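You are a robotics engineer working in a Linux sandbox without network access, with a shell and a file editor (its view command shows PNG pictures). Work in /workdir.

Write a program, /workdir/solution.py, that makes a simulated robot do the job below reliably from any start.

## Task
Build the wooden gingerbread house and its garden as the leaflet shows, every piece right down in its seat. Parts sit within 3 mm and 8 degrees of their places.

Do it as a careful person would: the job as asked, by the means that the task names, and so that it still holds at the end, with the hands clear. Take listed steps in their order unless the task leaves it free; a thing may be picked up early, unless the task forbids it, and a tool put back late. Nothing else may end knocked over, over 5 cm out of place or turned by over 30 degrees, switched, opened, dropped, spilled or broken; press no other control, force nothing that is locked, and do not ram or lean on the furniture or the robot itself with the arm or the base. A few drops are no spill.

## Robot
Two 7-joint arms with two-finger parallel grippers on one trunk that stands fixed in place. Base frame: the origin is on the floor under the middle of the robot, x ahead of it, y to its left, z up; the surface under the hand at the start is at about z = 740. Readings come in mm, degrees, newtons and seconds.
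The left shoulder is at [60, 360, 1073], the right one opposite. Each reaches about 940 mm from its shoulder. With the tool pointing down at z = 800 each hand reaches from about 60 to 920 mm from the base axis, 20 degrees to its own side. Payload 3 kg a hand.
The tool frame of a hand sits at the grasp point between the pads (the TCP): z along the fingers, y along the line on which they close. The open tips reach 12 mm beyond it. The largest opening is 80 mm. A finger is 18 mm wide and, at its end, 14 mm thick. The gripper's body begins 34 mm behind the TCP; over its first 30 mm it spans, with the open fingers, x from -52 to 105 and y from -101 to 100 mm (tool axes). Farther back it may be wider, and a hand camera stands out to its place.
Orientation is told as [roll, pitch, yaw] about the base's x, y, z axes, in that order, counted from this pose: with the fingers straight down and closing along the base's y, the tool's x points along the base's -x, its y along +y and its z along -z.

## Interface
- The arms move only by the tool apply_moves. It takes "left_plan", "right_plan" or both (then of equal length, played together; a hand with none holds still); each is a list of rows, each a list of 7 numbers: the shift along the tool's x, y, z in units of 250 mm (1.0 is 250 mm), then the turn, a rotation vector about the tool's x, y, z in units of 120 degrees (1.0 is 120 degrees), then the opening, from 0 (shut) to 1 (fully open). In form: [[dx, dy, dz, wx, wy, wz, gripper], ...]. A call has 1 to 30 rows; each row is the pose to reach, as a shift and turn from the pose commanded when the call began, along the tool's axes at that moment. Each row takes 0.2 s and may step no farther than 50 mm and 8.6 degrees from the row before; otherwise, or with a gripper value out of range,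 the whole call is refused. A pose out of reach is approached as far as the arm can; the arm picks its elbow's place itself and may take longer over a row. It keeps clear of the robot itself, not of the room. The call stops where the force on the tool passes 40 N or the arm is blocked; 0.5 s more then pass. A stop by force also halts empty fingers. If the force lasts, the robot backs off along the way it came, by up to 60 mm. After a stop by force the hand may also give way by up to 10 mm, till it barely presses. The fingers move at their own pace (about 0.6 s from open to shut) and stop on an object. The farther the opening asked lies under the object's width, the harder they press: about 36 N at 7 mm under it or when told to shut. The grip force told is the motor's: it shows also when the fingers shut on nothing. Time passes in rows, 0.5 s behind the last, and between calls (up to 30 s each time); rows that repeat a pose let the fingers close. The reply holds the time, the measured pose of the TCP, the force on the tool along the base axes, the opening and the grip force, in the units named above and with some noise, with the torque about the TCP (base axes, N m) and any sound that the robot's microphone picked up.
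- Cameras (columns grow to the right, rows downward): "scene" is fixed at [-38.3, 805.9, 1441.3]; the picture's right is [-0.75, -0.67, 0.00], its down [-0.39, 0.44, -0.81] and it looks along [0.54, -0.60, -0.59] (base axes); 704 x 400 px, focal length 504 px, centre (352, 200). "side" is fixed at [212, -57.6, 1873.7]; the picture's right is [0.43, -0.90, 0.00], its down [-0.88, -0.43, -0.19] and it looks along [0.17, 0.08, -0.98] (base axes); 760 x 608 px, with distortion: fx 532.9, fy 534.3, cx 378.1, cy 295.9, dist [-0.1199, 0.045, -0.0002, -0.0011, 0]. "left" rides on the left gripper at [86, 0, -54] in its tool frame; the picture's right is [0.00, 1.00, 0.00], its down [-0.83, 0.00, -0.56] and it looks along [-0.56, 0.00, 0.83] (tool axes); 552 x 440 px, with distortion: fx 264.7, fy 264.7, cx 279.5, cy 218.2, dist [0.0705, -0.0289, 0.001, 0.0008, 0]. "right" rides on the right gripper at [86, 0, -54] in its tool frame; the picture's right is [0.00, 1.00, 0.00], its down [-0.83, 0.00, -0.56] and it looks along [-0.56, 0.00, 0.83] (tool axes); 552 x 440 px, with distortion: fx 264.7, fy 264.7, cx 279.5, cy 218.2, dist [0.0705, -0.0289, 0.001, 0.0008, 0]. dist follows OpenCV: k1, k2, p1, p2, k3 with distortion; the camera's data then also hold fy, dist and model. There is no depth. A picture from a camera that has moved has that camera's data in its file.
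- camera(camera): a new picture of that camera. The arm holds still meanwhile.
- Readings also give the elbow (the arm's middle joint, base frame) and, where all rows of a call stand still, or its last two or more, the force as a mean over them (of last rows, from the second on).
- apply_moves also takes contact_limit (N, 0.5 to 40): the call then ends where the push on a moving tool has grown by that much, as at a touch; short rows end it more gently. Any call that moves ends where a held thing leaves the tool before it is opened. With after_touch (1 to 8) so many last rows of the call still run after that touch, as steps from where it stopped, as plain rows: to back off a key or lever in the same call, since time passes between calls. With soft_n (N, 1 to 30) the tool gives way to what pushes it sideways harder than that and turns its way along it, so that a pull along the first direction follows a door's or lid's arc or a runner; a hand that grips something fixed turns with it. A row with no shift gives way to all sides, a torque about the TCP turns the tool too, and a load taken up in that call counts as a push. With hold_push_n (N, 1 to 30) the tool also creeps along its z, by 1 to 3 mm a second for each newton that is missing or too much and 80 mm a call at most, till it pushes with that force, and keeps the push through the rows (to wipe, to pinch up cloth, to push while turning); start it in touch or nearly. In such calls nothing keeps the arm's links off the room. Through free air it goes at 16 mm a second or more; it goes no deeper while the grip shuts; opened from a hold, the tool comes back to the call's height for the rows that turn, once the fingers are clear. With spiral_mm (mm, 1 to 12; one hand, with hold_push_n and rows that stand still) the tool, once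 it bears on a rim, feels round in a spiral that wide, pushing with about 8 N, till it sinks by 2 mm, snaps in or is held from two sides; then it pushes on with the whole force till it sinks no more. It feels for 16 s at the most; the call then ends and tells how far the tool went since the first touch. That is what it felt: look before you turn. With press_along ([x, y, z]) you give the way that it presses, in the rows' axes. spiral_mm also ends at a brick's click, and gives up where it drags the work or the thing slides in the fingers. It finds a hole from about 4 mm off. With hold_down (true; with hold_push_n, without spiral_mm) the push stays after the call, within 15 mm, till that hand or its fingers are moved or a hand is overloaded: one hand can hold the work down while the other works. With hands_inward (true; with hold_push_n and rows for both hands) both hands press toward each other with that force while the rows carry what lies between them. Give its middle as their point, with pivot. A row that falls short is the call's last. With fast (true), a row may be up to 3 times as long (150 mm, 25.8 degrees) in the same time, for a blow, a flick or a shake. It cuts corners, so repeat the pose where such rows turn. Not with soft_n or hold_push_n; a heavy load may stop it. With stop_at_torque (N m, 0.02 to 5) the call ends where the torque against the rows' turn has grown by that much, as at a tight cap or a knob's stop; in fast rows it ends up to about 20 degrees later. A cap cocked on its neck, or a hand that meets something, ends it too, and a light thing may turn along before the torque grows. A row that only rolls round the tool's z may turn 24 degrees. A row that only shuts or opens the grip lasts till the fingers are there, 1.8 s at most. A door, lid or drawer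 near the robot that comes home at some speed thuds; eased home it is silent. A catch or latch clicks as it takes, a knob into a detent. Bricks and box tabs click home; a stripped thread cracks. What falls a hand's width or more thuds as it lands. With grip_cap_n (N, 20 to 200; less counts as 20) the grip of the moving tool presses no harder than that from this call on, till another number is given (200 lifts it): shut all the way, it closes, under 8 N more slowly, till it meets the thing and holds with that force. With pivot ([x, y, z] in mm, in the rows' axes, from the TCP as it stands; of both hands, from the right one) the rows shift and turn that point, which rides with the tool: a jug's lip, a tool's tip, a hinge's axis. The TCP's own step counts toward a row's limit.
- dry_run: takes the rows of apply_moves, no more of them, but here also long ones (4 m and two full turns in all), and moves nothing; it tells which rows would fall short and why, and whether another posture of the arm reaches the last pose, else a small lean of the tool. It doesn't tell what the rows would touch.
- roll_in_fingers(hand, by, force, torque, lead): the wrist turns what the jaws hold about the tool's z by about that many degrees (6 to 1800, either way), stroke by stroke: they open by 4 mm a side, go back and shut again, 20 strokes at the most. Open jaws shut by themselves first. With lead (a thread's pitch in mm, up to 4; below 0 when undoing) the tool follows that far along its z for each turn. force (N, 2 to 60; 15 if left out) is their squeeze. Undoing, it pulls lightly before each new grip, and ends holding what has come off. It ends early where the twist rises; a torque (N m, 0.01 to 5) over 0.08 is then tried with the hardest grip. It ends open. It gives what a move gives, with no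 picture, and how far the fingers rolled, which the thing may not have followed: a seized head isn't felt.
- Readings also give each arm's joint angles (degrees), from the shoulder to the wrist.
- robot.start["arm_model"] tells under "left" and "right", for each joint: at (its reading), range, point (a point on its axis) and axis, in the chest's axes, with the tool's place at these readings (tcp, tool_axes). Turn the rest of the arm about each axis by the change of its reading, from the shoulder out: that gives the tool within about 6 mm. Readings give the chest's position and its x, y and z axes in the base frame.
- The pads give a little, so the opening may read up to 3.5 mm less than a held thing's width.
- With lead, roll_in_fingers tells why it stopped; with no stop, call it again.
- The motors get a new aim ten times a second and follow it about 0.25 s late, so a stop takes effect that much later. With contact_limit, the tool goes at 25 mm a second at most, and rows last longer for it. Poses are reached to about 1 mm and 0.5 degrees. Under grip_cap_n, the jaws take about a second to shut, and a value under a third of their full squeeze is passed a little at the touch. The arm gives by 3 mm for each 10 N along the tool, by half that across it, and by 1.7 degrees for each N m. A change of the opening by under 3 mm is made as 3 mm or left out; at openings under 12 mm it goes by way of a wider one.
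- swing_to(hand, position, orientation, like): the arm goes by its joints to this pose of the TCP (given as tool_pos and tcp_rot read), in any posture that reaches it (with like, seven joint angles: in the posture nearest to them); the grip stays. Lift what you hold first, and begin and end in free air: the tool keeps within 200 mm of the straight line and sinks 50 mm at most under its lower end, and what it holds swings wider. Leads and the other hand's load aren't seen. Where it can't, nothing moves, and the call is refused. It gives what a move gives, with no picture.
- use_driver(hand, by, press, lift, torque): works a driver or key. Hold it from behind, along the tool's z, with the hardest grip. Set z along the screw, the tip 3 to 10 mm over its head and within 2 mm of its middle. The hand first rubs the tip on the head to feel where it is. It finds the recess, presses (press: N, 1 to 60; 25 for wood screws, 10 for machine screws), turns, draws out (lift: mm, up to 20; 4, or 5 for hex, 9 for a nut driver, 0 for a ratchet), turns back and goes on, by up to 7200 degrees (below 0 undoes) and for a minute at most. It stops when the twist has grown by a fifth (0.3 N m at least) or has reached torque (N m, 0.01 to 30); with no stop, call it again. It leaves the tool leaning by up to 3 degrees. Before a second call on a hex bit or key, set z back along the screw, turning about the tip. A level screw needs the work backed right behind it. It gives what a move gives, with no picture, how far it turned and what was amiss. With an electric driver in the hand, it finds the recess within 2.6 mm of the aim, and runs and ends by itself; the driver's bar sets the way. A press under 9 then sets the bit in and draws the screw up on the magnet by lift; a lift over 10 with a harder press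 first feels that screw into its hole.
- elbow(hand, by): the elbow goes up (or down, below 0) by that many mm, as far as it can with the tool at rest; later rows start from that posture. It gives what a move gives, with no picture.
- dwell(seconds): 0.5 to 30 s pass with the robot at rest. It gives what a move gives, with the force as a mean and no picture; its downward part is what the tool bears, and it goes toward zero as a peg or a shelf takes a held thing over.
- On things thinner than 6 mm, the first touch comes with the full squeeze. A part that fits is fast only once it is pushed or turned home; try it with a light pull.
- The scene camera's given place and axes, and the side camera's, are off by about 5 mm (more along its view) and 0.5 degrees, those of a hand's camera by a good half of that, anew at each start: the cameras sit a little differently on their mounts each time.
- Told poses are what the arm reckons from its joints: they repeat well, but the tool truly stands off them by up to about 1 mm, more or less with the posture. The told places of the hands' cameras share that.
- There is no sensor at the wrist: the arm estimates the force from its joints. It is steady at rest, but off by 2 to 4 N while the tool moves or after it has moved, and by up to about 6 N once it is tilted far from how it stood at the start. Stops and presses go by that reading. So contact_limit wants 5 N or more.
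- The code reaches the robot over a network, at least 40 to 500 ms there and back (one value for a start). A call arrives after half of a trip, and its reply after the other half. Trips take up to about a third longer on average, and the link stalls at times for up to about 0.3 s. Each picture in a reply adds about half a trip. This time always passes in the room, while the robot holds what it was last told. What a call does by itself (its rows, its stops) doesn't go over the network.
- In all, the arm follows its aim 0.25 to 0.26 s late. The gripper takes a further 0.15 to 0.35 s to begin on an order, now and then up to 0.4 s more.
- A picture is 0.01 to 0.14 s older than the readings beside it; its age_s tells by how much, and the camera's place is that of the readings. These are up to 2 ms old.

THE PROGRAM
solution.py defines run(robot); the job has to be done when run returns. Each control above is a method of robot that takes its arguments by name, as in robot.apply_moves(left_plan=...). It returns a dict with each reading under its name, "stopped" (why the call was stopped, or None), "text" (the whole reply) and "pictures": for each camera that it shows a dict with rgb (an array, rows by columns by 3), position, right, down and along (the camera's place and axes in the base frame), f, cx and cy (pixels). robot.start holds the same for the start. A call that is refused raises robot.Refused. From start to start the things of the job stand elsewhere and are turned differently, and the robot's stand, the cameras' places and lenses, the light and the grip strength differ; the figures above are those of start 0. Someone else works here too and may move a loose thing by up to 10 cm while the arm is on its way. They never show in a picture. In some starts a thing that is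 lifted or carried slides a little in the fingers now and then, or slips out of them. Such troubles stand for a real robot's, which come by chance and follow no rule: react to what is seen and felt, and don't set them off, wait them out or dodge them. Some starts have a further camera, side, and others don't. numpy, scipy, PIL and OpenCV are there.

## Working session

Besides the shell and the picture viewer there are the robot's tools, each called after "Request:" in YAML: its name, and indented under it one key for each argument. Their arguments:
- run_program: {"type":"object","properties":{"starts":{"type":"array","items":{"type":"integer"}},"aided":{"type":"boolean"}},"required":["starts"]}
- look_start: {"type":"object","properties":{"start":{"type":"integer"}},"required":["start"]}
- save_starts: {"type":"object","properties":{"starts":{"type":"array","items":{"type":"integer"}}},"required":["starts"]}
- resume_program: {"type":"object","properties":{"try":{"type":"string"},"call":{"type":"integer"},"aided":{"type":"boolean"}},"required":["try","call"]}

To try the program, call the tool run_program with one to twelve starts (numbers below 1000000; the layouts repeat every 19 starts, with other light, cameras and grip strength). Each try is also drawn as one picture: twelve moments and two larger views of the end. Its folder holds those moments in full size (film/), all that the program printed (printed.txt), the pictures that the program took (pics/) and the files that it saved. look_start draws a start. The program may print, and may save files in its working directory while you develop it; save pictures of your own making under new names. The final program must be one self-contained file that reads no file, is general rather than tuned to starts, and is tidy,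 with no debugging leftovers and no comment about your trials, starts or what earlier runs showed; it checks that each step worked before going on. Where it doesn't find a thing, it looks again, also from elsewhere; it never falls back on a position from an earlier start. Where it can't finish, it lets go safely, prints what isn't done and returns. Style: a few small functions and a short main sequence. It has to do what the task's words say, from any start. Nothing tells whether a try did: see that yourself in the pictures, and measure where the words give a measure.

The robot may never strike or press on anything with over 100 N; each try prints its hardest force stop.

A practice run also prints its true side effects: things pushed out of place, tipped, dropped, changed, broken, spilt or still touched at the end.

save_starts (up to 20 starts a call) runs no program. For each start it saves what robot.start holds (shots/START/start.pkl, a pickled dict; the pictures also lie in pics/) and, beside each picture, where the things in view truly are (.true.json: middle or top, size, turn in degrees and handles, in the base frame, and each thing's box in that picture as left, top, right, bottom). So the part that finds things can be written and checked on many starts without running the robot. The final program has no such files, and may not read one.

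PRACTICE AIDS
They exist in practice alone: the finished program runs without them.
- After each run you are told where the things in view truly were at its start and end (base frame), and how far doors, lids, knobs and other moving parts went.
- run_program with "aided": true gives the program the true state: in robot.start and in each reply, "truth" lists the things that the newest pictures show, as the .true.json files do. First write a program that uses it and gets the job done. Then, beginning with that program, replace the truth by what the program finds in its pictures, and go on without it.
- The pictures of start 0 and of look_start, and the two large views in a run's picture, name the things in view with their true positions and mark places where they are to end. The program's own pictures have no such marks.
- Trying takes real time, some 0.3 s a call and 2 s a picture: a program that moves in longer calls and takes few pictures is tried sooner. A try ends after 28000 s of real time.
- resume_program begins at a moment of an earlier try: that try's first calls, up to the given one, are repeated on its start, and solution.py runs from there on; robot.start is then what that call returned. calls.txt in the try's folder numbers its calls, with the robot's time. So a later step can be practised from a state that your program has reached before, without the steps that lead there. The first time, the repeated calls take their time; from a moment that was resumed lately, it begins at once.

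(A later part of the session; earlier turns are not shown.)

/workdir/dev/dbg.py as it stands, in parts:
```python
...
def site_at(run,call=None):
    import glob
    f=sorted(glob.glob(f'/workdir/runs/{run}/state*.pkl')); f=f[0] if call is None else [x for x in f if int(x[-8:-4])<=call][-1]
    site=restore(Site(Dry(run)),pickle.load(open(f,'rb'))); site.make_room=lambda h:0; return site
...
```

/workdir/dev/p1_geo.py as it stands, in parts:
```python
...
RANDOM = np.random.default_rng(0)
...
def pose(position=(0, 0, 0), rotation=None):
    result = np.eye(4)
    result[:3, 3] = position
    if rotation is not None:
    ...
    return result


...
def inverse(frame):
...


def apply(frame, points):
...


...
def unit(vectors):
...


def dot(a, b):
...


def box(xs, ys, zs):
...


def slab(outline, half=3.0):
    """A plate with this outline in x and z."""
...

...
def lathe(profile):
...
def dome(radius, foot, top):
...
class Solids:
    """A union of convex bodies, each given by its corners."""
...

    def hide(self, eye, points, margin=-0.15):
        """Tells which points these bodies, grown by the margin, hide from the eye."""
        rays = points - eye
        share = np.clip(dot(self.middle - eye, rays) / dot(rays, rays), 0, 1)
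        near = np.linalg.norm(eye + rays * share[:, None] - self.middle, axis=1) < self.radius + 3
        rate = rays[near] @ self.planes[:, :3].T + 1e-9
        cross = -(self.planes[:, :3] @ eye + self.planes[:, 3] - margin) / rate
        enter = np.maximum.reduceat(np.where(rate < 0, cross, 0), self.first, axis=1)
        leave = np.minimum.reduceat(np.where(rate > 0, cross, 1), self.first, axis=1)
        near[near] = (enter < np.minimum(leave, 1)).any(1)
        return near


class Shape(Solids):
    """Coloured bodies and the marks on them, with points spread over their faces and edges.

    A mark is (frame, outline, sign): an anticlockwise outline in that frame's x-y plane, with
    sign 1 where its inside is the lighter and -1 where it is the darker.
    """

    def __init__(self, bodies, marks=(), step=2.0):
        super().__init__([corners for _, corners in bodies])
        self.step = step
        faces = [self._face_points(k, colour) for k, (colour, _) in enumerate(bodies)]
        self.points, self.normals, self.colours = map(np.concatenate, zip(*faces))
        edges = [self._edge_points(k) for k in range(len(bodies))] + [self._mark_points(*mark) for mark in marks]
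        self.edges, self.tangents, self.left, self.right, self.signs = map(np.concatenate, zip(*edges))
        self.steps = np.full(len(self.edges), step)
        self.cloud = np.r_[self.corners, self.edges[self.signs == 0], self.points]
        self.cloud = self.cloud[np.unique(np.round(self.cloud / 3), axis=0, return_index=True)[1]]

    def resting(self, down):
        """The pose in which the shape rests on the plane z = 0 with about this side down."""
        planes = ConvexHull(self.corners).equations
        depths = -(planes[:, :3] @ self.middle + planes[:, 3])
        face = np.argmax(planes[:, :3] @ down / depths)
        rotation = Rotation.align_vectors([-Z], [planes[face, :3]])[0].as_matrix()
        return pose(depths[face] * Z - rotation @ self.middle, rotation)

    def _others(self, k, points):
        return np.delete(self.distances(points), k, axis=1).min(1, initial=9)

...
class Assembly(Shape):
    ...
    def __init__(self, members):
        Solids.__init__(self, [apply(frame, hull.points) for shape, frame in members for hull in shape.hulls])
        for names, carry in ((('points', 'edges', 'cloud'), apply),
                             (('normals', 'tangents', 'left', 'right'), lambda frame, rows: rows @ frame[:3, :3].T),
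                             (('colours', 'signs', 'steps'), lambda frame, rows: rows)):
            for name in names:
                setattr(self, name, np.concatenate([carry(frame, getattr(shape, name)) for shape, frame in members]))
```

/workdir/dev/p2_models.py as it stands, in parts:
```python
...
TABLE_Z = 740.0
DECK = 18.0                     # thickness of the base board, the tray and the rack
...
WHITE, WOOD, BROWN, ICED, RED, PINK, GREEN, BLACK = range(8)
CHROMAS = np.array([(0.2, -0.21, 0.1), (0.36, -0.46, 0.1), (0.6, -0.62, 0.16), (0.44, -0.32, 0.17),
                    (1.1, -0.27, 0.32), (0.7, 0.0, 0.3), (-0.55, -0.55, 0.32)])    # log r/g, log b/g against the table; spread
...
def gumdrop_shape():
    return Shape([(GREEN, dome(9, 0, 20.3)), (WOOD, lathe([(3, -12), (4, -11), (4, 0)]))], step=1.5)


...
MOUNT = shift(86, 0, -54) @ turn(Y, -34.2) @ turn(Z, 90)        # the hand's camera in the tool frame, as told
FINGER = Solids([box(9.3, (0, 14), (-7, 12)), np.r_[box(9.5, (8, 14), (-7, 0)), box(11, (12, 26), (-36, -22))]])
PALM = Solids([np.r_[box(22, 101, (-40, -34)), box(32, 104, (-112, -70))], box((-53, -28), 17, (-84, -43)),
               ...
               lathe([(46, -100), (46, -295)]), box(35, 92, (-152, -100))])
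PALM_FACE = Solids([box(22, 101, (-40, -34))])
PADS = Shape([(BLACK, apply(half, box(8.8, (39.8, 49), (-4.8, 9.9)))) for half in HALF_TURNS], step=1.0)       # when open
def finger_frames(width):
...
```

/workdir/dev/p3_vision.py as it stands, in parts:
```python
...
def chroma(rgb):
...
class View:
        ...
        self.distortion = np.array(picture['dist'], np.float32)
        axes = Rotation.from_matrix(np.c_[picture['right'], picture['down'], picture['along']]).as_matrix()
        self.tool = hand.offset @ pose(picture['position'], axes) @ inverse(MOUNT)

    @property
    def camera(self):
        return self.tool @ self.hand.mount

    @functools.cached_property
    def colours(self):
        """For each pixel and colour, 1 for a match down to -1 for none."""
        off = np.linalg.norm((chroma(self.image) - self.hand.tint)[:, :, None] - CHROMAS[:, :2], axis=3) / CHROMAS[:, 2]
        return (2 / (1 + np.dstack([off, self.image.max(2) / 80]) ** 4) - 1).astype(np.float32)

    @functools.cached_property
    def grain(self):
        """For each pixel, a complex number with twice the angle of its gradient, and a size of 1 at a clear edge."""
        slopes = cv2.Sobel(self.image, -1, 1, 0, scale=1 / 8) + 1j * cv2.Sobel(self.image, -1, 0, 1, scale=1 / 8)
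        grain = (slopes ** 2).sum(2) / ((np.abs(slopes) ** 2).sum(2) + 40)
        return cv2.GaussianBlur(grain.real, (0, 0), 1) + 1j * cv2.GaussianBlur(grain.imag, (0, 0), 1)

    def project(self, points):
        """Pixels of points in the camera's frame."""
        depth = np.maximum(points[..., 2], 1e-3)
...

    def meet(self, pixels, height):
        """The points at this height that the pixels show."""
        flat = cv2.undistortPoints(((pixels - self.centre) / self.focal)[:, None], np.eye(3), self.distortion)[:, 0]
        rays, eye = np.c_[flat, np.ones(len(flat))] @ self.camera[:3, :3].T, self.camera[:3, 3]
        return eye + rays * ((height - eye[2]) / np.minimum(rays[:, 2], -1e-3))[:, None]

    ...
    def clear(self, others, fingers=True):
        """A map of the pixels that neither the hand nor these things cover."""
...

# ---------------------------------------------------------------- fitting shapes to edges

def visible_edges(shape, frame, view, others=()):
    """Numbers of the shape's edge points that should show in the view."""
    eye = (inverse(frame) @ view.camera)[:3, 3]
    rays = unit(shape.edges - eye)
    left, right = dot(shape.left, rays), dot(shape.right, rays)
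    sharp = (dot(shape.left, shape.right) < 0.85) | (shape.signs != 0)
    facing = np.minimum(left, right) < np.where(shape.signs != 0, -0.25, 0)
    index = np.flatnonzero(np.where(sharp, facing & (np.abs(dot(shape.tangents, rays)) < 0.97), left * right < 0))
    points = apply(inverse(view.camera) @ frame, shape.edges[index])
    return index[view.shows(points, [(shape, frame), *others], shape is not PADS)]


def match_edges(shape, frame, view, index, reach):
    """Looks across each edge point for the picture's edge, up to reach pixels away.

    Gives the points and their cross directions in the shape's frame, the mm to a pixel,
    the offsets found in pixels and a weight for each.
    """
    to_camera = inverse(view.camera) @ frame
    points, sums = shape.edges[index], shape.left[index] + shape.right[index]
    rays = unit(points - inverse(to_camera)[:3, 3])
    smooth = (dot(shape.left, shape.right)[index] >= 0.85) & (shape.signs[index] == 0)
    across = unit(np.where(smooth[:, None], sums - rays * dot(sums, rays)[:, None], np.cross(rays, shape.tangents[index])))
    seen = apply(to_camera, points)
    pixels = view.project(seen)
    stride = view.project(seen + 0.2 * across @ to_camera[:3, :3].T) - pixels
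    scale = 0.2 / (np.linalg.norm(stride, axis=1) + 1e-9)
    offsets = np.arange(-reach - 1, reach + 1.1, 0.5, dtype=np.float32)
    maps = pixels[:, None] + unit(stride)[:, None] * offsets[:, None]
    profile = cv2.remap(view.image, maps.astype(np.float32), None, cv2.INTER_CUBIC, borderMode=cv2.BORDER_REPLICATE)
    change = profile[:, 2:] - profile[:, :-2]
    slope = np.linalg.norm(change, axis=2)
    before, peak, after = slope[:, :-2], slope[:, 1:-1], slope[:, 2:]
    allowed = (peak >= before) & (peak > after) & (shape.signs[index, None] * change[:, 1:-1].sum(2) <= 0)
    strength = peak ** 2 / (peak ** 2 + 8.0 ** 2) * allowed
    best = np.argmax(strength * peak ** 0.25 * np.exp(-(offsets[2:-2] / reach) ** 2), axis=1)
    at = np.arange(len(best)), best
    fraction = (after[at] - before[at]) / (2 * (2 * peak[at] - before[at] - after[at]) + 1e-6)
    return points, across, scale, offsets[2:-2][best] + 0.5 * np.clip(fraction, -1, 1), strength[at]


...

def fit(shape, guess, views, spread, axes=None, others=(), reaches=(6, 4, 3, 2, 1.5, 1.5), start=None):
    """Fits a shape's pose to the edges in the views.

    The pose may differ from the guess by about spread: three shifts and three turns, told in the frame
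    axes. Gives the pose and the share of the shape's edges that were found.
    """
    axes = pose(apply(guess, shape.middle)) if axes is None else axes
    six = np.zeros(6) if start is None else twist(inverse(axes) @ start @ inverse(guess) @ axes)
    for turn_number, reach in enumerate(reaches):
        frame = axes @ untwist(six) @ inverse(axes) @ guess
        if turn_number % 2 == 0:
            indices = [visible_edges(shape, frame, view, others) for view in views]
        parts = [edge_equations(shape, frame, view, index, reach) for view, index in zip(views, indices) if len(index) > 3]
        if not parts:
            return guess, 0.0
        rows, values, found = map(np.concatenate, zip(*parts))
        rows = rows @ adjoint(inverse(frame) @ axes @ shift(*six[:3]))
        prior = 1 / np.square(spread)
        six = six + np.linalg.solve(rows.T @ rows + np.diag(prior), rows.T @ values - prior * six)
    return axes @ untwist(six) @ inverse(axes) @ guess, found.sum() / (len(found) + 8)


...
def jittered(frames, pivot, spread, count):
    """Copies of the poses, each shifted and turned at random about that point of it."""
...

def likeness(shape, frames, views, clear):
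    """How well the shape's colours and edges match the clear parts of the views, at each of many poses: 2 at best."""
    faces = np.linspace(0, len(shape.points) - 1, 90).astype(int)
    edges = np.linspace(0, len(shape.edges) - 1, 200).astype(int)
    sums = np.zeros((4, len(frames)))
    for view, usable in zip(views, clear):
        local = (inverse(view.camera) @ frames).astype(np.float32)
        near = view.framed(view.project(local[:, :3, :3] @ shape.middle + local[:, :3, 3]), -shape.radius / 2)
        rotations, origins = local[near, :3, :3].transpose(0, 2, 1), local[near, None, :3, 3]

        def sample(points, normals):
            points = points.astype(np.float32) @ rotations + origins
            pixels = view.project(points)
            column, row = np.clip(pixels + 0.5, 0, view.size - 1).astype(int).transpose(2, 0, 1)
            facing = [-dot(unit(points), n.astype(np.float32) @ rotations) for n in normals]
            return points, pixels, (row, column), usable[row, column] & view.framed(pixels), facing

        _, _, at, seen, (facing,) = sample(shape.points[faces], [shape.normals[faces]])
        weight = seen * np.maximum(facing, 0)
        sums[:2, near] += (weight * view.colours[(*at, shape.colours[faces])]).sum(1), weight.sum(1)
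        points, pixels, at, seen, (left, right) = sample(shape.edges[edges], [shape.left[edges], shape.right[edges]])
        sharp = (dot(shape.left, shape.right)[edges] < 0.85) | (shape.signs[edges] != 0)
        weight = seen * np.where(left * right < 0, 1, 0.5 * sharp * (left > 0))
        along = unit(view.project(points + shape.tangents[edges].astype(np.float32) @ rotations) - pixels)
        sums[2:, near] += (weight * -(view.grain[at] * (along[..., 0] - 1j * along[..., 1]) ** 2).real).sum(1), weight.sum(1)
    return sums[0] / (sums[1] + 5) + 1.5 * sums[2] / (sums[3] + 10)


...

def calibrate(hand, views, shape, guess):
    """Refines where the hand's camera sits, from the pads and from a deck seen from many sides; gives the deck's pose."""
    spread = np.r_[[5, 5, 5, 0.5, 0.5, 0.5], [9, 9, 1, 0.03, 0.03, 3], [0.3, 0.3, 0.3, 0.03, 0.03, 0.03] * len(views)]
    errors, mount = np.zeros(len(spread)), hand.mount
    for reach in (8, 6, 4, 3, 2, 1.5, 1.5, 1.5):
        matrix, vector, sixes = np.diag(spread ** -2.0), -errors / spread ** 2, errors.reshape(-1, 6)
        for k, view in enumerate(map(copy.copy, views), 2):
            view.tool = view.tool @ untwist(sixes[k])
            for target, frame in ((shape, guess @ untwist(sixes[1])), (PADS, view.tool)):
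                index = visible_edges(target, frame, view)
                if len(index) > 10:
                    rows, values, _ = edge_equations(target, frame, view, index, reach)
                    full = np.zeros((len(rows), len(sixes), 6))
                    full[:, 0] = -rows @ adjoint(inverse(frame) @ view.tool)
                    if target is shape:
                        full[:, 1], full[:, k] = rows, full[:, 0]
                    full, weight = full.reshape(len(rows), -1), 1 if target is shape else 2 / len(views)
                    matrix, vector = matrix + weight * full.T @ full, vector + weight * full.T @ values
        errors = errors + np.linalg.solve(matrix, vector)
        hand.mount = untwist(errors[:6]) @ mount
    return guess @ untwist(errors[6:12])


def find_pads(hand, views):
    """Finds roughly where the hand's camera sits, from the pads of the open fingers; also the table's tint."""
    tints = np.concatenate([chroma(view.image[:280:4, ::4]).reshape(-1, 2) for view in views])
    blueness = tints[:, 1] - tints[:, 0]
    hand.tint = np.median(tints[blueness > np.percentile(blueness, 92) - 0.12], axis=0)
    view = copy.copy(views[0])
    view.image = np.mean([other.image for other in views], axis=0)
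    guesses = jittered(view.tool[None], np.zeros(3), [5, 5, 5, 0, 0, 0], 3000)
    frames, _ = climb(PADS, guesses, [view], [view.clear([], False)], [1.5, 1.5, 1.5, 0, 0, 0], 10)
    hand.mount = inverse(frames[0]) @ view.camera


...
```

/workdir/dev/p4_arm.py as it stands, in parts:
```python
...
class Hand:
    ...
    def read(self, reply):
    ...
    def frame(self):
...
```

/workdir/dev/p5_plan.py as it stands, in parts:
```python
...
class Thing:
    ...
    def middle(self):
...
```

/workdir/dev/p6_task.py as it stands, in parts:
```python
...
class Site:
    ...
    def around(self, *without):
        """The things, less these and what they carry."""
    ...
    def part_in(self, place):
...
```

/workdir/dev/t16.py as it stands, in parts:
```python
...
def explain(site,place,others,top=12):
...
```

View /tmp/m.png

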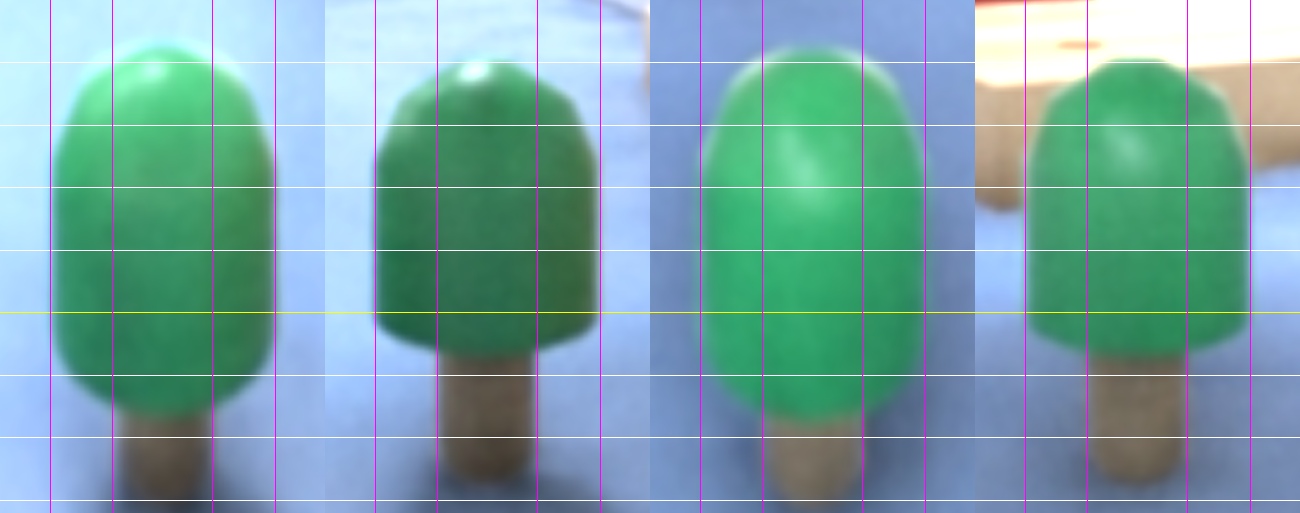

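```bash
cd /workdir/runs; python - <<'E'
import re,glob,numpy as np
for f in sorted(glob.glob('00[79]_start*/log.txt')):
    for l in open(f):
        m=re.match(r'(\S+) (\S+) \S+ load (\w+) \[(.*?)\] (\S+) \[(.*?)\] (\S+)\s+#(\d+)',l)
        if m and (float(m[7])>float(m[5])+.12 or float(m[5])<.6): print(f[:10],m[2],m[3],m[5],m[7],m[6],m[8])
E
grep -h "TROUBLE\|stop\|sound\|False" 009_start[36]/log.txt | cut -c1-150; awk '{c=substr($2,2)+0} c>=400' 009_start6/log.txt | grep -v "follow\|search" | grep gumdrop | cut -c1-150 | head -40
```

```text
009_start3 c264 beam 0.62 0.85  2.75  0.06  0.41  0.04 -0.06 -0.06 99
009_start3 c365 chimney 0.58 0.68 -0.39  0.14 -0.03 -0.12 -0.09  0.23 142
009_start4 c347 roof 0.34 0.84 -0.29 -0.03  0.9  -0.69  2.01  1.61 127
009_start4 c455 gumdrop 0.18 0.73  1.26 -0.05 -4.1   0.08 -0.88 -0.06 166
009_start4 c495 gumdrop 0.41 0.74  1.21 -0.01 -2.09 -0.02  1.05  0.02 178
009_start4 c547 gumdrop 0.6 0.8  0.31  0.04 -1.39 -0.04  1.86  0.01 193
009_start4 c574 fence 0.3 0.74 -0.02 -0.06  3.47  0.1   0.34 -0.04 203
009_start4 c600 fence 0.26 0.9 -4.22  0.    9.27  0.13 -2.17  0.   213
009_start6 c416 gumdrop 0.23 0.69  1.69 -0.16 -3.8   0.17  1.43 -0.14 158
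009_start6 c477 gumdrop 0.39 0.78  0.12 -0.02 -1.49  0.    2.01 -0.   175
009_start6 c545 fence 0.54 0.89 -1.51 -0.08  2.25  0.07 -1.43 -0.04 196
447s c272 p64 pushed beam False [ 0.53  0.83  7.41  0.03 -0.09 -0.48] 
576s c349 p76 LEG chimney right 13.0 [ -5.   0.  34.  -0. -90.  -0.] False 
609s c373 p80 pushed chimney False [ 0.57 -0.94  0.1   0.06  0.02  0.1 ] 
728s c417 p90   stop apply_moves stopped in row 3 (left hand): the held thing left the tool; the commanded pose is now the measured one [-0.5, -0.2, -
728s c417 p90 TROUBLE the gumdrop slipped out of the fingers 
820s c452 p97 pushed gumdrop False [-0.88  0.3  11.26 -0.35 -0.17 -0.04] 
880s c483 p103 pushed gumdrop False [-0.02  0.09  8.57 -0.3  -0.17  0.16] 
701s c402 p87 LEG gumdrop left 10.8 [  0.     0.    16.67   0.   -40.     0.  ] True 
709s c405 p88 refit gumdrop [ 0.92 -0.13 -0.78  0.    0.    0.11] 0.69  #156
711s c407 p89 refit gumdrop [-0.23 -0.02  0.26 -0.   -0.   -0.3 ] 0.56  #157
716s c411 p89 gripped gumdrop 16.8 [ 0.34  0.1  -0.33 -0.19 -0.01  0.27] 
726s c416 p90 load gumdrop [-0.23 -0.08 -0.17  0.08 -0.03 -0.06] 0.23 [ 1.69 -0.16 -3.8   0.17  1.43 -0.14] 0.69  #158
728s c417 p90 TROUBLE the gumdrop slipped out of the fingers 
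753s c429 p93 LEG gumdrop right 12.5 [  0.     0.    16.67   0.   -40.     0.  ] True 
789s c431 p94 refit gumdrop [-0.17  0.04  0.15  0.01  0.    0.36] 0.74  #162
792s c433 p95 refit gumdrop [-0.23 -0.12  0.26  0.    0.   -0.21] 0.76  #163
800s c440 p95 gripped gumdrop 16.6 [ 0.08  0.3   0.27  0.08 -0.08  0.14] 
811s c445 p96 load gumdrop [ 0.08  0.02 -0.25  0.    0.14 -0.  ] 0.74 [ 0.78 -0.   -1.01  0.01  1.66 -0.01] 0.74  #164
813s c447 p97 load gumdrop [ 0.13  0.01 -0.31  0.01  0.29 -0.  ] 0.71 [-0.74  0.    0.72  0.01  2.36 -0.01] 0.72  #166
818s c451 p97 poised gumdrop [ 0.26  0.17 15.16 -0.35 -0.17 -0.04] 
820s c452 p97 pushed gumdrop False [-0.88  0.3  11.26 -0.35 -0.17 -0.04] 
822s c455 p98 load gumdrop [ 0.17 -0.   -0.21  0.01  0.25 -0.01] 0.69 [-0.79 -0.    0.95  0.01  2.06 -0.01] 0.71  #168
824s c457 p98 poised gumdrop [-0.09  0.2  15.4   0.11 -0.29  0.01] 
829s c459 p98 pushed gumdrop True [-1.01  0.36  0.2   0.03 -0.09  0.04] 
833s c463 p99 refit gumdrop [ 0.05  0.17 -0.09  0.46  0.04  0.11] 0.71  #171
833s c463 p99 left gumdrop 0.71 [ 0.05  0.17 -0.09  0.46  0.04  0.11] 
833s c464 p99 LEG gumdrop right 2.5 [  0.     0.    15.96   0.   -20.     0.  ] True 
853s c467 p100 refit gumdrop [ 0.4  -0.05 -0.51  0.   -0.   -0.01] 0.78  #173
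855s c469 p101 refit gumdrop [-0.22  0.2   0.66 -0.01 -0.01  0.29] 0.82  #174
860s c472 p101 gripped gumdrop 16.8 [ 0.19 -0.09  0.18 -0.2   0.02 -0.27] 
872s c477 p102 load gumdrop [-0.1  -0.03 -0.2   0.04 -0.01 -0.02] 0.39 [ 0.12 -0.02 -1.49  0.    2.01 -0.  ] 0.78  #175
874s c479 p103 load gumdrop [ 0.18  0.04 -0.23 -0.02 -0.01  0.01] 0.69 [ 0.78  0.02 -0.62 -0.02  1.13  0.01] 0.74  #177
878s c482 p103 poised gumdrop [-0.05  0.12 15.68  0.16 -0.16  0.05] 
880s c483 p103 pushed gumdrop False [-0.02  0.09  8.57 -0.3  -0.17  0.16] 
882s c486 p104 load gumdrop [ 0.1   0.01 -0.08 -0.01 -0.05  0.01] 0.76 [ 0.21  0.   -0.15 -0.01 -0.29  0.  ] 0.77  #179
888s c491 p104 poised gumdrop [-0.42 -0.29 14.45  0.03  0.12  0.03] 
892s c493 p104 pushed gumdrop True [-0.06  0.31  0.55  0.03  0.02  0.03] 
896s c497 p105 refit gumdrop [ 0.12  0.14  0.39 -0.14  0.06 -0.14] 0.81  #182
896s c497 p105 left gumdrop 0.81 [ 0.12  0.14  0.39 -0.14  0.06 -0.14] 
896s c498 p105 LEG gumdrop right 2.0 [  0.     0.    14.93   0.   -10.     0.  ] True 
916s c501 p106 refit gumdrop [ 0.18  0.03 -0.33  0.   -0.    0.36] 0.77  #184
918s c503 p107 refit gumdrop [ 0.3  -0.32 -0.1   0.   -0.01 -0.29] 0.83  #185
925s c509 p107 gripped gumdrop 16.8 [ 0.29 -0.25  0.08  0.1   0.18 -0.22] 
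940s c515 p108 load gumdrop [-0.25  0.04 -0.2  -0.   -0.01  0.  ] 0.74 [ 0.6  -0.   -1.34 -0.03  0.72  0.01] 0.81  #186
942s c517 p109 load gumdrop [-0.04 -0.02 -0.18  0.06  0.17 -0.01] 0.73 [-0.24 -0.05 -0.17  0.07  1.26 -0.01] 0.71  #188
948s c522 p109 poised gumdrop [-0.24  0.53 15.08  0.   -0.41  0.15] 
952s c524 p109 pushed gumdrop True [ 1.07  0.37 -0.62  0.   -0.41  0.05] 
```

```bash
cd /workdir/dev; cat > t19.py <<'E'
from t16 import *
run,call,kind=sys.argv[1],int(sys.argv[2]),sys.argv[3]
site=site_at(run,call); seat=[s for s in site.seats if s.kind==kind and not site.part_in(s)][0]
for t in site.things:
    if not t.place: print(t.kind,t.middle.round(),round(t.frame[2,2],2),round(np.degrees(np.arctan2(t.frame[1,0],t.frame[0,0]))),end='; ')
print(site.bounds.round().ravel())
part=[t for t in site.things if t.kind==seat.kind and t.place not in site.seats][0]
print('part',part.middle); explain(site,part,site.around(part),6)
E
export OMP_NUM_THREADS=1; grep -h "no grip" ../runs/009_start[346]/log.txt; python t19.py 009_start3 430 gumdrop; python t19.py 009_start4 382 chimney;  python t19.py 009_start6 350 chimney
```

```text
tray [ 627. -364.  749.] 1.0 -90; rack [670. 244. 750.] 1.0 -104; board [628. -69. 749.] 1.0 -90; leaflet [ 941. -189.  869.] 1.0 -98; gumdrop [ 767. -121.  756.] 1.0 43; gumdrop [ 443. -302.  757.] 1.0 -111; gumdrop [ 621. -227.  757.] 1.0 8; gumdrop [ 788. -316.  757.] 1.0 3; [ 403. -661. 1052.  527.]
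part [ 767.01 -120.91  756.08]
18 [ -0. -15. 143.] [ 5.  5.  5.  3. 12. 16.] 5.2 -1.0 26.0
18 [ -0. -15. 153.] [ 2.  5.  3.  2. 12. 16.] 6.0 -1.0 21.0
18 [ -0. -25. 133.] [ 2.  7.  4.  8. 16. 16.] 3.7 -1.0 18.0
18 [   0.  -15. -167.] [ 3.  6.  5.  2. 10. 16.] 6.0 -1.0 2.0
18 [  0.  40. -37.] [ 2.  3. 10. 16. 16. 16.] 6.0 -1.0 -1.0
18 [-0. 35.  3.] [ 2.  2.  6. 16. 16. 16.] 6.0 -1.0 -1.0
tray [ 628. -199.  749.] 1.0 -96; rack [703. 373. 750.] 1.0 -87; board [643.  85. 749.] 1.0 -88; leaflet [978. 104. 868.] 1.0 -89; gumdrop [437. -37. 756.] 1.0 -17; gumdrop [ 449. -237.  756.] 1.0 62; gumdrop [ 628. -401.  756.] 1.0 -75; gumdrop [ 833. -236.  749.] -0.0 -16; chimney [ 682. -157.  769.] 0.07 65; [ 404. -513. 1061.  672.]
part [ 682.19 -156.94  768.98]
24 [-0. 46. 65.] [-6. -6.  2. 16. 16. 16.] -3.8 12.0 4.0
24 [-0. 41. 65.] [-9. -8.  1. 16. 16. 16.] -3.8 13.0 21.0
24 [   0.  -41. -115.] [-9. -8.  1. 13. 10. 16.] -3.8 14.0 -1.0
24 [-0. 46. 65.] [-7. -9. -4. 10. 16. 16.] -3.8 10.0 8.0
24 [   0.  -46. -115.] [-10.  -6.   2.  13.  12.  10.] -3.8 12.0 -1.0
24 [-0. 51. 65.] [-11.  -4.   0.   8.  16.  16.] -3.7 8.0 -1.0
tray [ 514. -365.  749.] 1.0 -90; rack [589. 179. 750.] 1.0 -77; board [536. -93. 749.] 1.0 -88; leaflet [856. -27. 871.] 1.0 -92; chimney [707. -87. 763.] 1.0 39; gumdrop [385. -42. 756.] 1.0 -156; gumdrop [ 427. -518.  756.] 1.0 -113; gumdrop [ 469. -526.  756.] 1.0 -105; gumdrop [ 721. -345.  756.] 1.0 0; [ 304. -663.  974.  523.]
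part [706.82 -86.62 763.27]
24 [   0.  -10. -141.] [-2. -1.  1.  9. 16. 16.] 6.0 11.0 18.0
24 [-0. 20. 39.] [-2.  2.  4. 14. 16. 16.] 6.0 -1.0 29.0
24 [-0. 10. 39.] [-5. -4. -0.  9. 16. 16.] 6.0 11.0 44.0
24 [   0.  -20. -141.] [-6. -4. -0.  8. 16. 16.] 6.0 -1.0 18.0
24 [  0.  20. -51.] [-7. -7. -7. -1. 16. 16.] 6.0 -1.0 45.0
24 [ -0. -20. 129.] [-7. -7. -7. -1. 16. 16.] 6.0 -1.0 45.0
```

```bash
cd /workdir/dev; mkdir -p old1; cp p*.py old1/; python - <<'E'
s=open('p1_geo.py').read()
a=s.index("    def hide(self, eye"); b=s.index("class Shape(Solids)")
s=s[:a]+'''    def entry(self, eye, points, margin=-0.15):
        """After what share of the way from the eye to each point these bodies, grown by the margin, are met; else 1."""
        rays = points - eye
        share = np.clip(dot(self.middle - eye, rays) / dot(rays, rays), 0, 1)
        near = np.linalg.norm(eye + rays * share[:, None] - self.middle, axis=1) < self.radius + 3
        rate = rays[near] @ self.planes[:, :3].T + 1e-9
        cross = -(self.planes[:, :3] @ eye + self.planes[:, 3] - margin) / rate
        enter = np.maximum.reduceat(np.where(rate < 0, cross, 0), self.first, axis=1)
        leave = np.minimum.reduceat(np.where(rate > 0, cross, 1), self.first, axis=1)
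        result = np.ones(len(points))
        result[near] = np.where(enter < leave, enter, 1).min(1, initial=1)
        return result


'''+s[b:]
s=s.replace('''        self.steps = np.full(len(self.edges), step)
''','''        self.steps, self.colour = np.full(len(self.edges), step), np.bincount(self.colours).argmax()
''')
a=s.index("    def resting(self, down):"); b=s.index("    def _others")
s=s[:a]+'''    def resting(self, down):
        """The pose in which the shape rests on the plane z = 0 with about this side down."""
        centre = np.average([hull.points.mean(0) for hull in self.hulls], 0, [hull.volume for hull in self.hulls])
        planes = ConvexHull(self.corners).equations
        depths = -(planes[:, :3] @ centre + planes[:, 3])
        face = np.argmax(planes[:, :3] @ down / depths)
        rotation = Rotation.align_vectors([-Z], [planes[face, :3]])[0].as_matrix()
        return pose(depths[face] * Z - rotation @ centre, rotation)

'''+s[b:]
s=s.replace('''        Solids.__init__(self, [apply(frame, hull.points) for shape, frame in members for hull in shape.hulls])
''','''        Solids.__init__(self, [apply(frame, hull.points) for shape, frame in members for hull in shape.hulls])
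        self.colour = members[0][0].colour
''')
open('p1_geo.py','w').write(s)

s=open('p2_models.py').read()
s=s.replace("""    return Shape([(GREEN, dome(9, 0, 20.3)), (WOOD, lathe([(3, -12), (4, -11), (4, 0)]))], step=1.5)""",
"""    body = lathe([(8.9, 0), (8.9, 11.8), (8.1, 14.6), (6.9, 17), (4.7, 18.9), (2.2, 20.2)])
    return Shape([(GREEN, body), (WOOD, lathe([(2.9, -12), (3.85, -11), (3.85, 0)]))], step=1.5)""")
a=s.index("FINGER = Solids("); b=s.index("PALM_FACE")
s=s[:a]+'''FINGER = Shape([(BLACK, box(9.3, (0, 14), (-7, 12))),
                (BLACK, np.r_[box(9.5, (8, 14), (-7, 0)), box(11, (12, 26), (-36, -22))])])
PALM = Shape([(BLACK, body) for body in (
    np.r_[box(22, 101, (-40, -34)), box(32, 104, (-112, -70))], box((-53, -28), 17, (-84, -43)), box(35, 92, (-152, -100)),
    slab([(73, -60), (92, -46), (110, -70), (90, -86)], 15), slab([(28, -86), (80, -68), (84, -78), (30, -99)], 7),
    lathe([(46, -100), (46, -295)]))], step=4.0)
'''+s[b:]
open('p2_models.py','w').write(s)

s=open('p3_vision.py').read()
a=s.index("    @functools.cached_property\n    def colours"); b=s.index("    @functools.cached_property\n    def grain")
s=s[:a]+'''    @functools.cached_property
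    def colours(self):
        """For each pixel and colour, 100 for a match down to -100 for none."""
        tints = chroma(self.image) - self.hand.tint.astype(np.float32)
        offs = [np.linalg.norm(tints - row[:2], axis=2) / row[2] for row in CHROMAS.astype(np.float32)]
        return np.dstack([(200 / (1 + off ** 4) - 100).astype(np.int8) for off in [*offs, self.image.max(2) / 80]])

'''+s[b:]
a=s.index("    def meet(self"); b=s.index("# ---------------------------------------------------------------- fitting")
s=s[:a]+'''    def rays(self, pixels):
        """The directions in the base frame that the pixels look along, each 1 mm deep."""
        flat = cv2.undistortPoints(((pixels - self.centre) / self.focal)[:, None], np.eye(3), self.distortion)[:, 0]
        return np.c_[flat, np.ones(len(flat))] @ self.camera[:3, :3].T

    def meet(self, pixels, height):
        """The points at this height that the pixels show."""
        rays, eye = self.rays(pixels), self.camera[:3, 3]
        return eye + rays * ((height - eye[2]) / np.minimum(rays[:, 2], -1e-3))[:, None]

    def framed(self, pixels, border=4):
        return ((pixels > border) & (pixels < self.size - 1 - border)).all(-1)

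    def entries(self, points, others, fingers=True):
        """For each of the other things and the hand's parts, how far along the way to each point it is met."""
        hand = [(FINGER, self.tool @ frame) for frame in finger_frames(self.width)] + [(PALM_FACE, self.tool)]
        shares = [np.ones(len(points))]
        for solids, frame, margin in [(*o, -0.15) for o in others] + [(*o, 0.7) for o in hand * fingers]:
            shares.append(solids.entry((inverse(frame) @ self.camera)[:3, 3], apply(inverse(frame), points), margin))
        return np.array(shares)

    def shows(self, points, others=(), fingers=True):
        """Tells which points lie in the picture, clear of the hand and of other things."""
        seen = self.framed(self.project(apply(inverse(self.camera), points)))
        seen[seen] = self.entries(points[seen], others, fingers).min(0) >= 1
        return seen


class Evidence:
    """A view together with what the known things hide in it and what they account for."""

    def __init__(self, view, others=(), fingers=True):
        self.view = view
        grid = np.stack(np.meshgrid(*[np.arange(1.5, size + 2, 4) for size in view.size]), -1)
        shares = view.entries(view.camera[:3, 3] + 2000 * view.rays(grid.reshape(-1, 2)), others, fingers)
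        self.depth = 2000 * shares.min(0).reshape(grid.shape[:2])
        self.colour = np.array([-1] + [shape.colour for shape, _ in others] + [-1] * 3)[shares.argmin(0)].reshape(grid.shape[:2])
        known = np.zeros(view.image.shape[:2], np.uint8)
        for shape, frame in others:
            at, seen = self.sample(apply(inverse(view.camera) @ frame, shape.edges[facing_edges(shape, frame, view)]))
            known[at[0][seen], at[1][seen]] = 1
        self.known_edges = cv2.dilate(known, np.ones((5, 5)))

    def sample(self, points):
        """The rows and columns of points in the camera's frame, and whether nothing hides them."""
        pixels = self.view.project(points)
        column, row = np.moveaxis(np.clip(pixels + 0.5, 0, self.view.size - 1).astype(int), -1, 0)
        return (row, column), self.view.framed(pixels) & (points[..., 2] < self.depth[row // 4, column // 4] + 8)

    def colour_match(self, at, colours):
        match = self.view.colours[(*at, colours)] / np.float32(100)
        return np.where(self.colour[at[0] // 4, at[1] // 4] == colours, np.minimum(match, 0.35), match)

    def grain(self, at):
        return self.view.grain[at] * (1 - np.float32(0.7) * self.known_edges[at])

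    def edge_spots(self, colour, count):
        """Pixels at random on unexplained edges of this colour, and for each another one along the edge."""
        tinted = cv2.dilate(np.uint8(self.view.colours[..., colour] > 0), np.ones((3, 3))) > 0
        rows, columns = np.nonzero(tinted & (np.abs(self.view.grain) > 0.35) & (self.known_edges == 0))
        spots = np.c_[columns, rows][self.depth[rows // 4, columns // 4] > 110]
        spots = np.r_[spots, [self.view.size // 2]]
        _, cells, crowds = np.unique(spots // 48 @ (1, 99), return_inverse=True, return_counts=True)
        spots = RANDOM.choice(spots, count, p=crowds[cells] ** -0.5 / (crowds ** 0.5).sum())
        along = 1j * np.sqrt(self.view.grain[spots[:, 1], spots[:, 0]]) * RANDOM.choice([-3, 3], count)
        return spots, spots + np.c_[along.real, along.imag]


'''+s[b:]
a=s.index("def visible_edges"); b=s.index("def match_edges")
s=s[:a]+'''def facing_edges(shape, frame, view):
    """Numbers of the shape's edge points that are turned toward the camera or lie on the outline."""
    rays = unit(shape.edges - (inverse(frame) @ view.camera)[:3, 3])
    left, right = dot(shape.left, rays), dot(shape.right, rays)
    sharp = (dot(shape.left, shape.right) < 0.85) | (shape.signs != 0)
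    facing = np.minimum(left, right) < np.where(shape.signs != 0, -0.25, 0)
    return np.flatnonzero(np.where(sharp, facing & (np.abs(dot(shape.tangents, rays)) < 0.97), left * right < 0))


def visible_edges(shape, frame, view, others=()):
    index = facing_edges(shape, frame, view)
    return index[view.shows(apply(frame, shape.edges[index]), [(shape, frame), *others], shape is not PADS)]


'''+s[b:]
s=s.replace("reaches=(6, 4, 3, 2, 1.5, 1.5), start=None","reaches=(6, 6, 4, 3, 2, 1.5, 1.5, 1.5), start=None").replace("if turn_number % 2 == 0:","if turn_number % 3 == 0:")
a=s.index("def likeness"); b=s.index("def calibrate")
s=s[:a]+'''def likeness(shape, frames, evidence, detail=90):
    """How well the shape's colours and edges match the evidence, at each of many poses: 2.5 at best."""
    if len(frames) * detail > 60000:
        return np.concatenate([likeness(shape, half, evidence, detail) for half in np.array_split(frames, 2)])
    faces = np.linspace(0, len(shape.points) - 1, detail).astype(int)
    edges = np.linspace(0, len(shape.edges) - 1, 2 * detail).astype(int)
    sharp = (dot(shape.left, shape.right)[edges] < 0.85) | (shape.signs[edges] != 0)
    sums = np.zeros((4, len(frames)))
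    for shown in evidence:
        view = shown.view
        local = (inverse(view.camera) @ frames).astype(np.float32)
        near = view.framed(view.project(local[:, :3, :3] @ shape.middle + local[:, :3, 3]), -shape.radius / 2)
        rotations, origins = local[near, :3, :3].transpose(0, 2, 1), local[near, None, :3, 3]

        def turned(vectors):
            return vectors.astype(np.float32) @ rotations

        points = turned(shape.points[faces]) + origins
        at, seen = shown.sample(points)
        weight = seen * np.maximum(-dot(points, turned(shape.normals[faces])) / np.abs(points[..., 2] + 1e-3), 0)
        sums[:2, near] += (weight * shown.colour_match(at, shape.colours[faces])).sum(1), weight.sum(1)
        points, tangents = turned(shape.edges[edges]) + origins, turned(shape.tangents[edges])
        at, seen = shown.sample(points)
        left, right = dot(points, turned(shape.left[edges])) < 0, dot(points, turned(shape.right[edges])) < 0
        weight = seen * np.where(left != right, 1, 0.5 * (sharp & left))
        along = tangents[..., :2] * points[..., 2:] - points[..., :2] * tangents[..., 2:]
        doubled = (along[..., 0] - 1j * along[..., 1]) ** 2
        sums[2:, near] += (weight * -(shown.grain(at) * doubled).real / (np.abs(doubled) + 1e-6)).sum(1), weight.sum(1)
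    return sums[0] / (sums[1] + detail / 16) + 1.5 * sums[2] / (sums[3] + detail / 9)


def climb(shape, frames, evidence, spread, keep=40, rounds=6):
    """Improves the likeliest of many poses by ever smaller random steps; gives them best first."""
    frames = frames[np.argsort(-likeness(shape, frames, evidence, 14))[:40 * keep]]
    frames = frames[np.argsort(-likeness(shape, frames, evidence, 45))]
    cells = np.c_[(frames[:, :3, :3] @ shape.middle + frames[:, :3, 3]) / (4 * spread[0]), 3 * frames[:, 2, 2]]
    frames = frames[np.sort(np.unique(np.c_[cells.round(), np.arange(len(frames)) % 2], axis=0, return_index=True)[1])[:keep]]
    for scale in np.geomspace(1, 0.1, rounds):
        brood = jittered(frames, shape.middle, scale * np.asarray(spread), 16)
        scores = likeness(shape, brood, evidence, 60).reshape(-1, 16)
        order = np.argsort(-scores.max(1))[:max(8, int(keep * (0.2 + scale)))]
        frames = brood[16 * order + scores.argmax(1)[order]]
    return frames


def placed(rotations, points, where):
    """Poses with these rotations that bring the points to where they are seen."""
    frames = np.tile(pose(), (len(rotations), 1, 1))
    frames[:, :3, :3], frames[:, :3, 3] = rotations, where - dot(rotations, points[:, None])
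    return frames


def resting_guesses(shape, rest, shown, count):
    """Poses at random in which the shape, resting as told, lays one of its level edges on an edge of its colour."""
    picks = RANDOM.choice(np.flatnonzero(np.abs(shape.tangents @ rest[2, :3]) < 0.2), count)
    points, tangents = apply(rest, shape.edges[picks]), shape.tangents[picks] @ rest[:3, :3].T
    here, ahead = (shown.view.meet(pixels, points[:, 2]) for pixels in shown.edge_spots(shape.colour, count))
    yaws = np.arctan2(*(ahead - here).T[1::-1]) - np.arctan2(tangents[:, 1], tangents[:, 0])
    return placed(Rotation.from_rotvec(yaws[:, None] * Z).as_matrix(), points, here) @ rest


def tumbled_guesses(shape, shown, count):
    """Poses at random in which the shape, turned anyhow, lays one of its edges on an edge of its colour."""
    picks = RANDOM.choice(np.flatnonzero(shape.signs == 0), count)
    spots, ahead = shown.edge_spots(shape.colour, count)
    normals = unit(np.cross(shown.view.rays(spots), shown.view.rays(ahead)))
    rotations = Rotation.from_quat(RANDOM.normal(size=(count, 4)))
    tangents = rotations.apply(shape.tangents[picks])
    aligned = Rotation.from_rotvec(unit(np.cross(normals, tangents)) * np.arcsin(dot(normals, tangents))[:, None])
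    rotations = (aligned * rotations).as_matrix()
    levels = TABLE_Z + np.where(RANDOM.random(count) < 0.2, RANDOM.uniform(0, 140, count), RANDOM.choice([0, DECK], count))
    heights = levels + dot(rotations[:, 2], shape.edges[picks]) - (rotations[:, 2] @ shape.corners.T).min(1)
    return placed(rotations, shape.edges[picks], shown.view.meet(spots, heights))


'''+s[b:]
s=s.replace("""    frames, _ = climb(PADS, guesses, [view], [view.clear([], False)], [1.5, 1.5, 1.5, 0, 0, 0], 10)
""","""    frames = climb(PADS, guesses, [Evidence(view, fingers=False)], [1.5, 1.5, 1.5, 0, 0, 0], 20)
""")
open('p3_vision.py','w').write(s)
E
grep -n "dome" p2_models.py
```

```text
48:    return Shape([(ICED, box(42, 60, (0, 6))), (ICED, keel), (RED, dome(9, 6, 26))], rings, 2.5)
```

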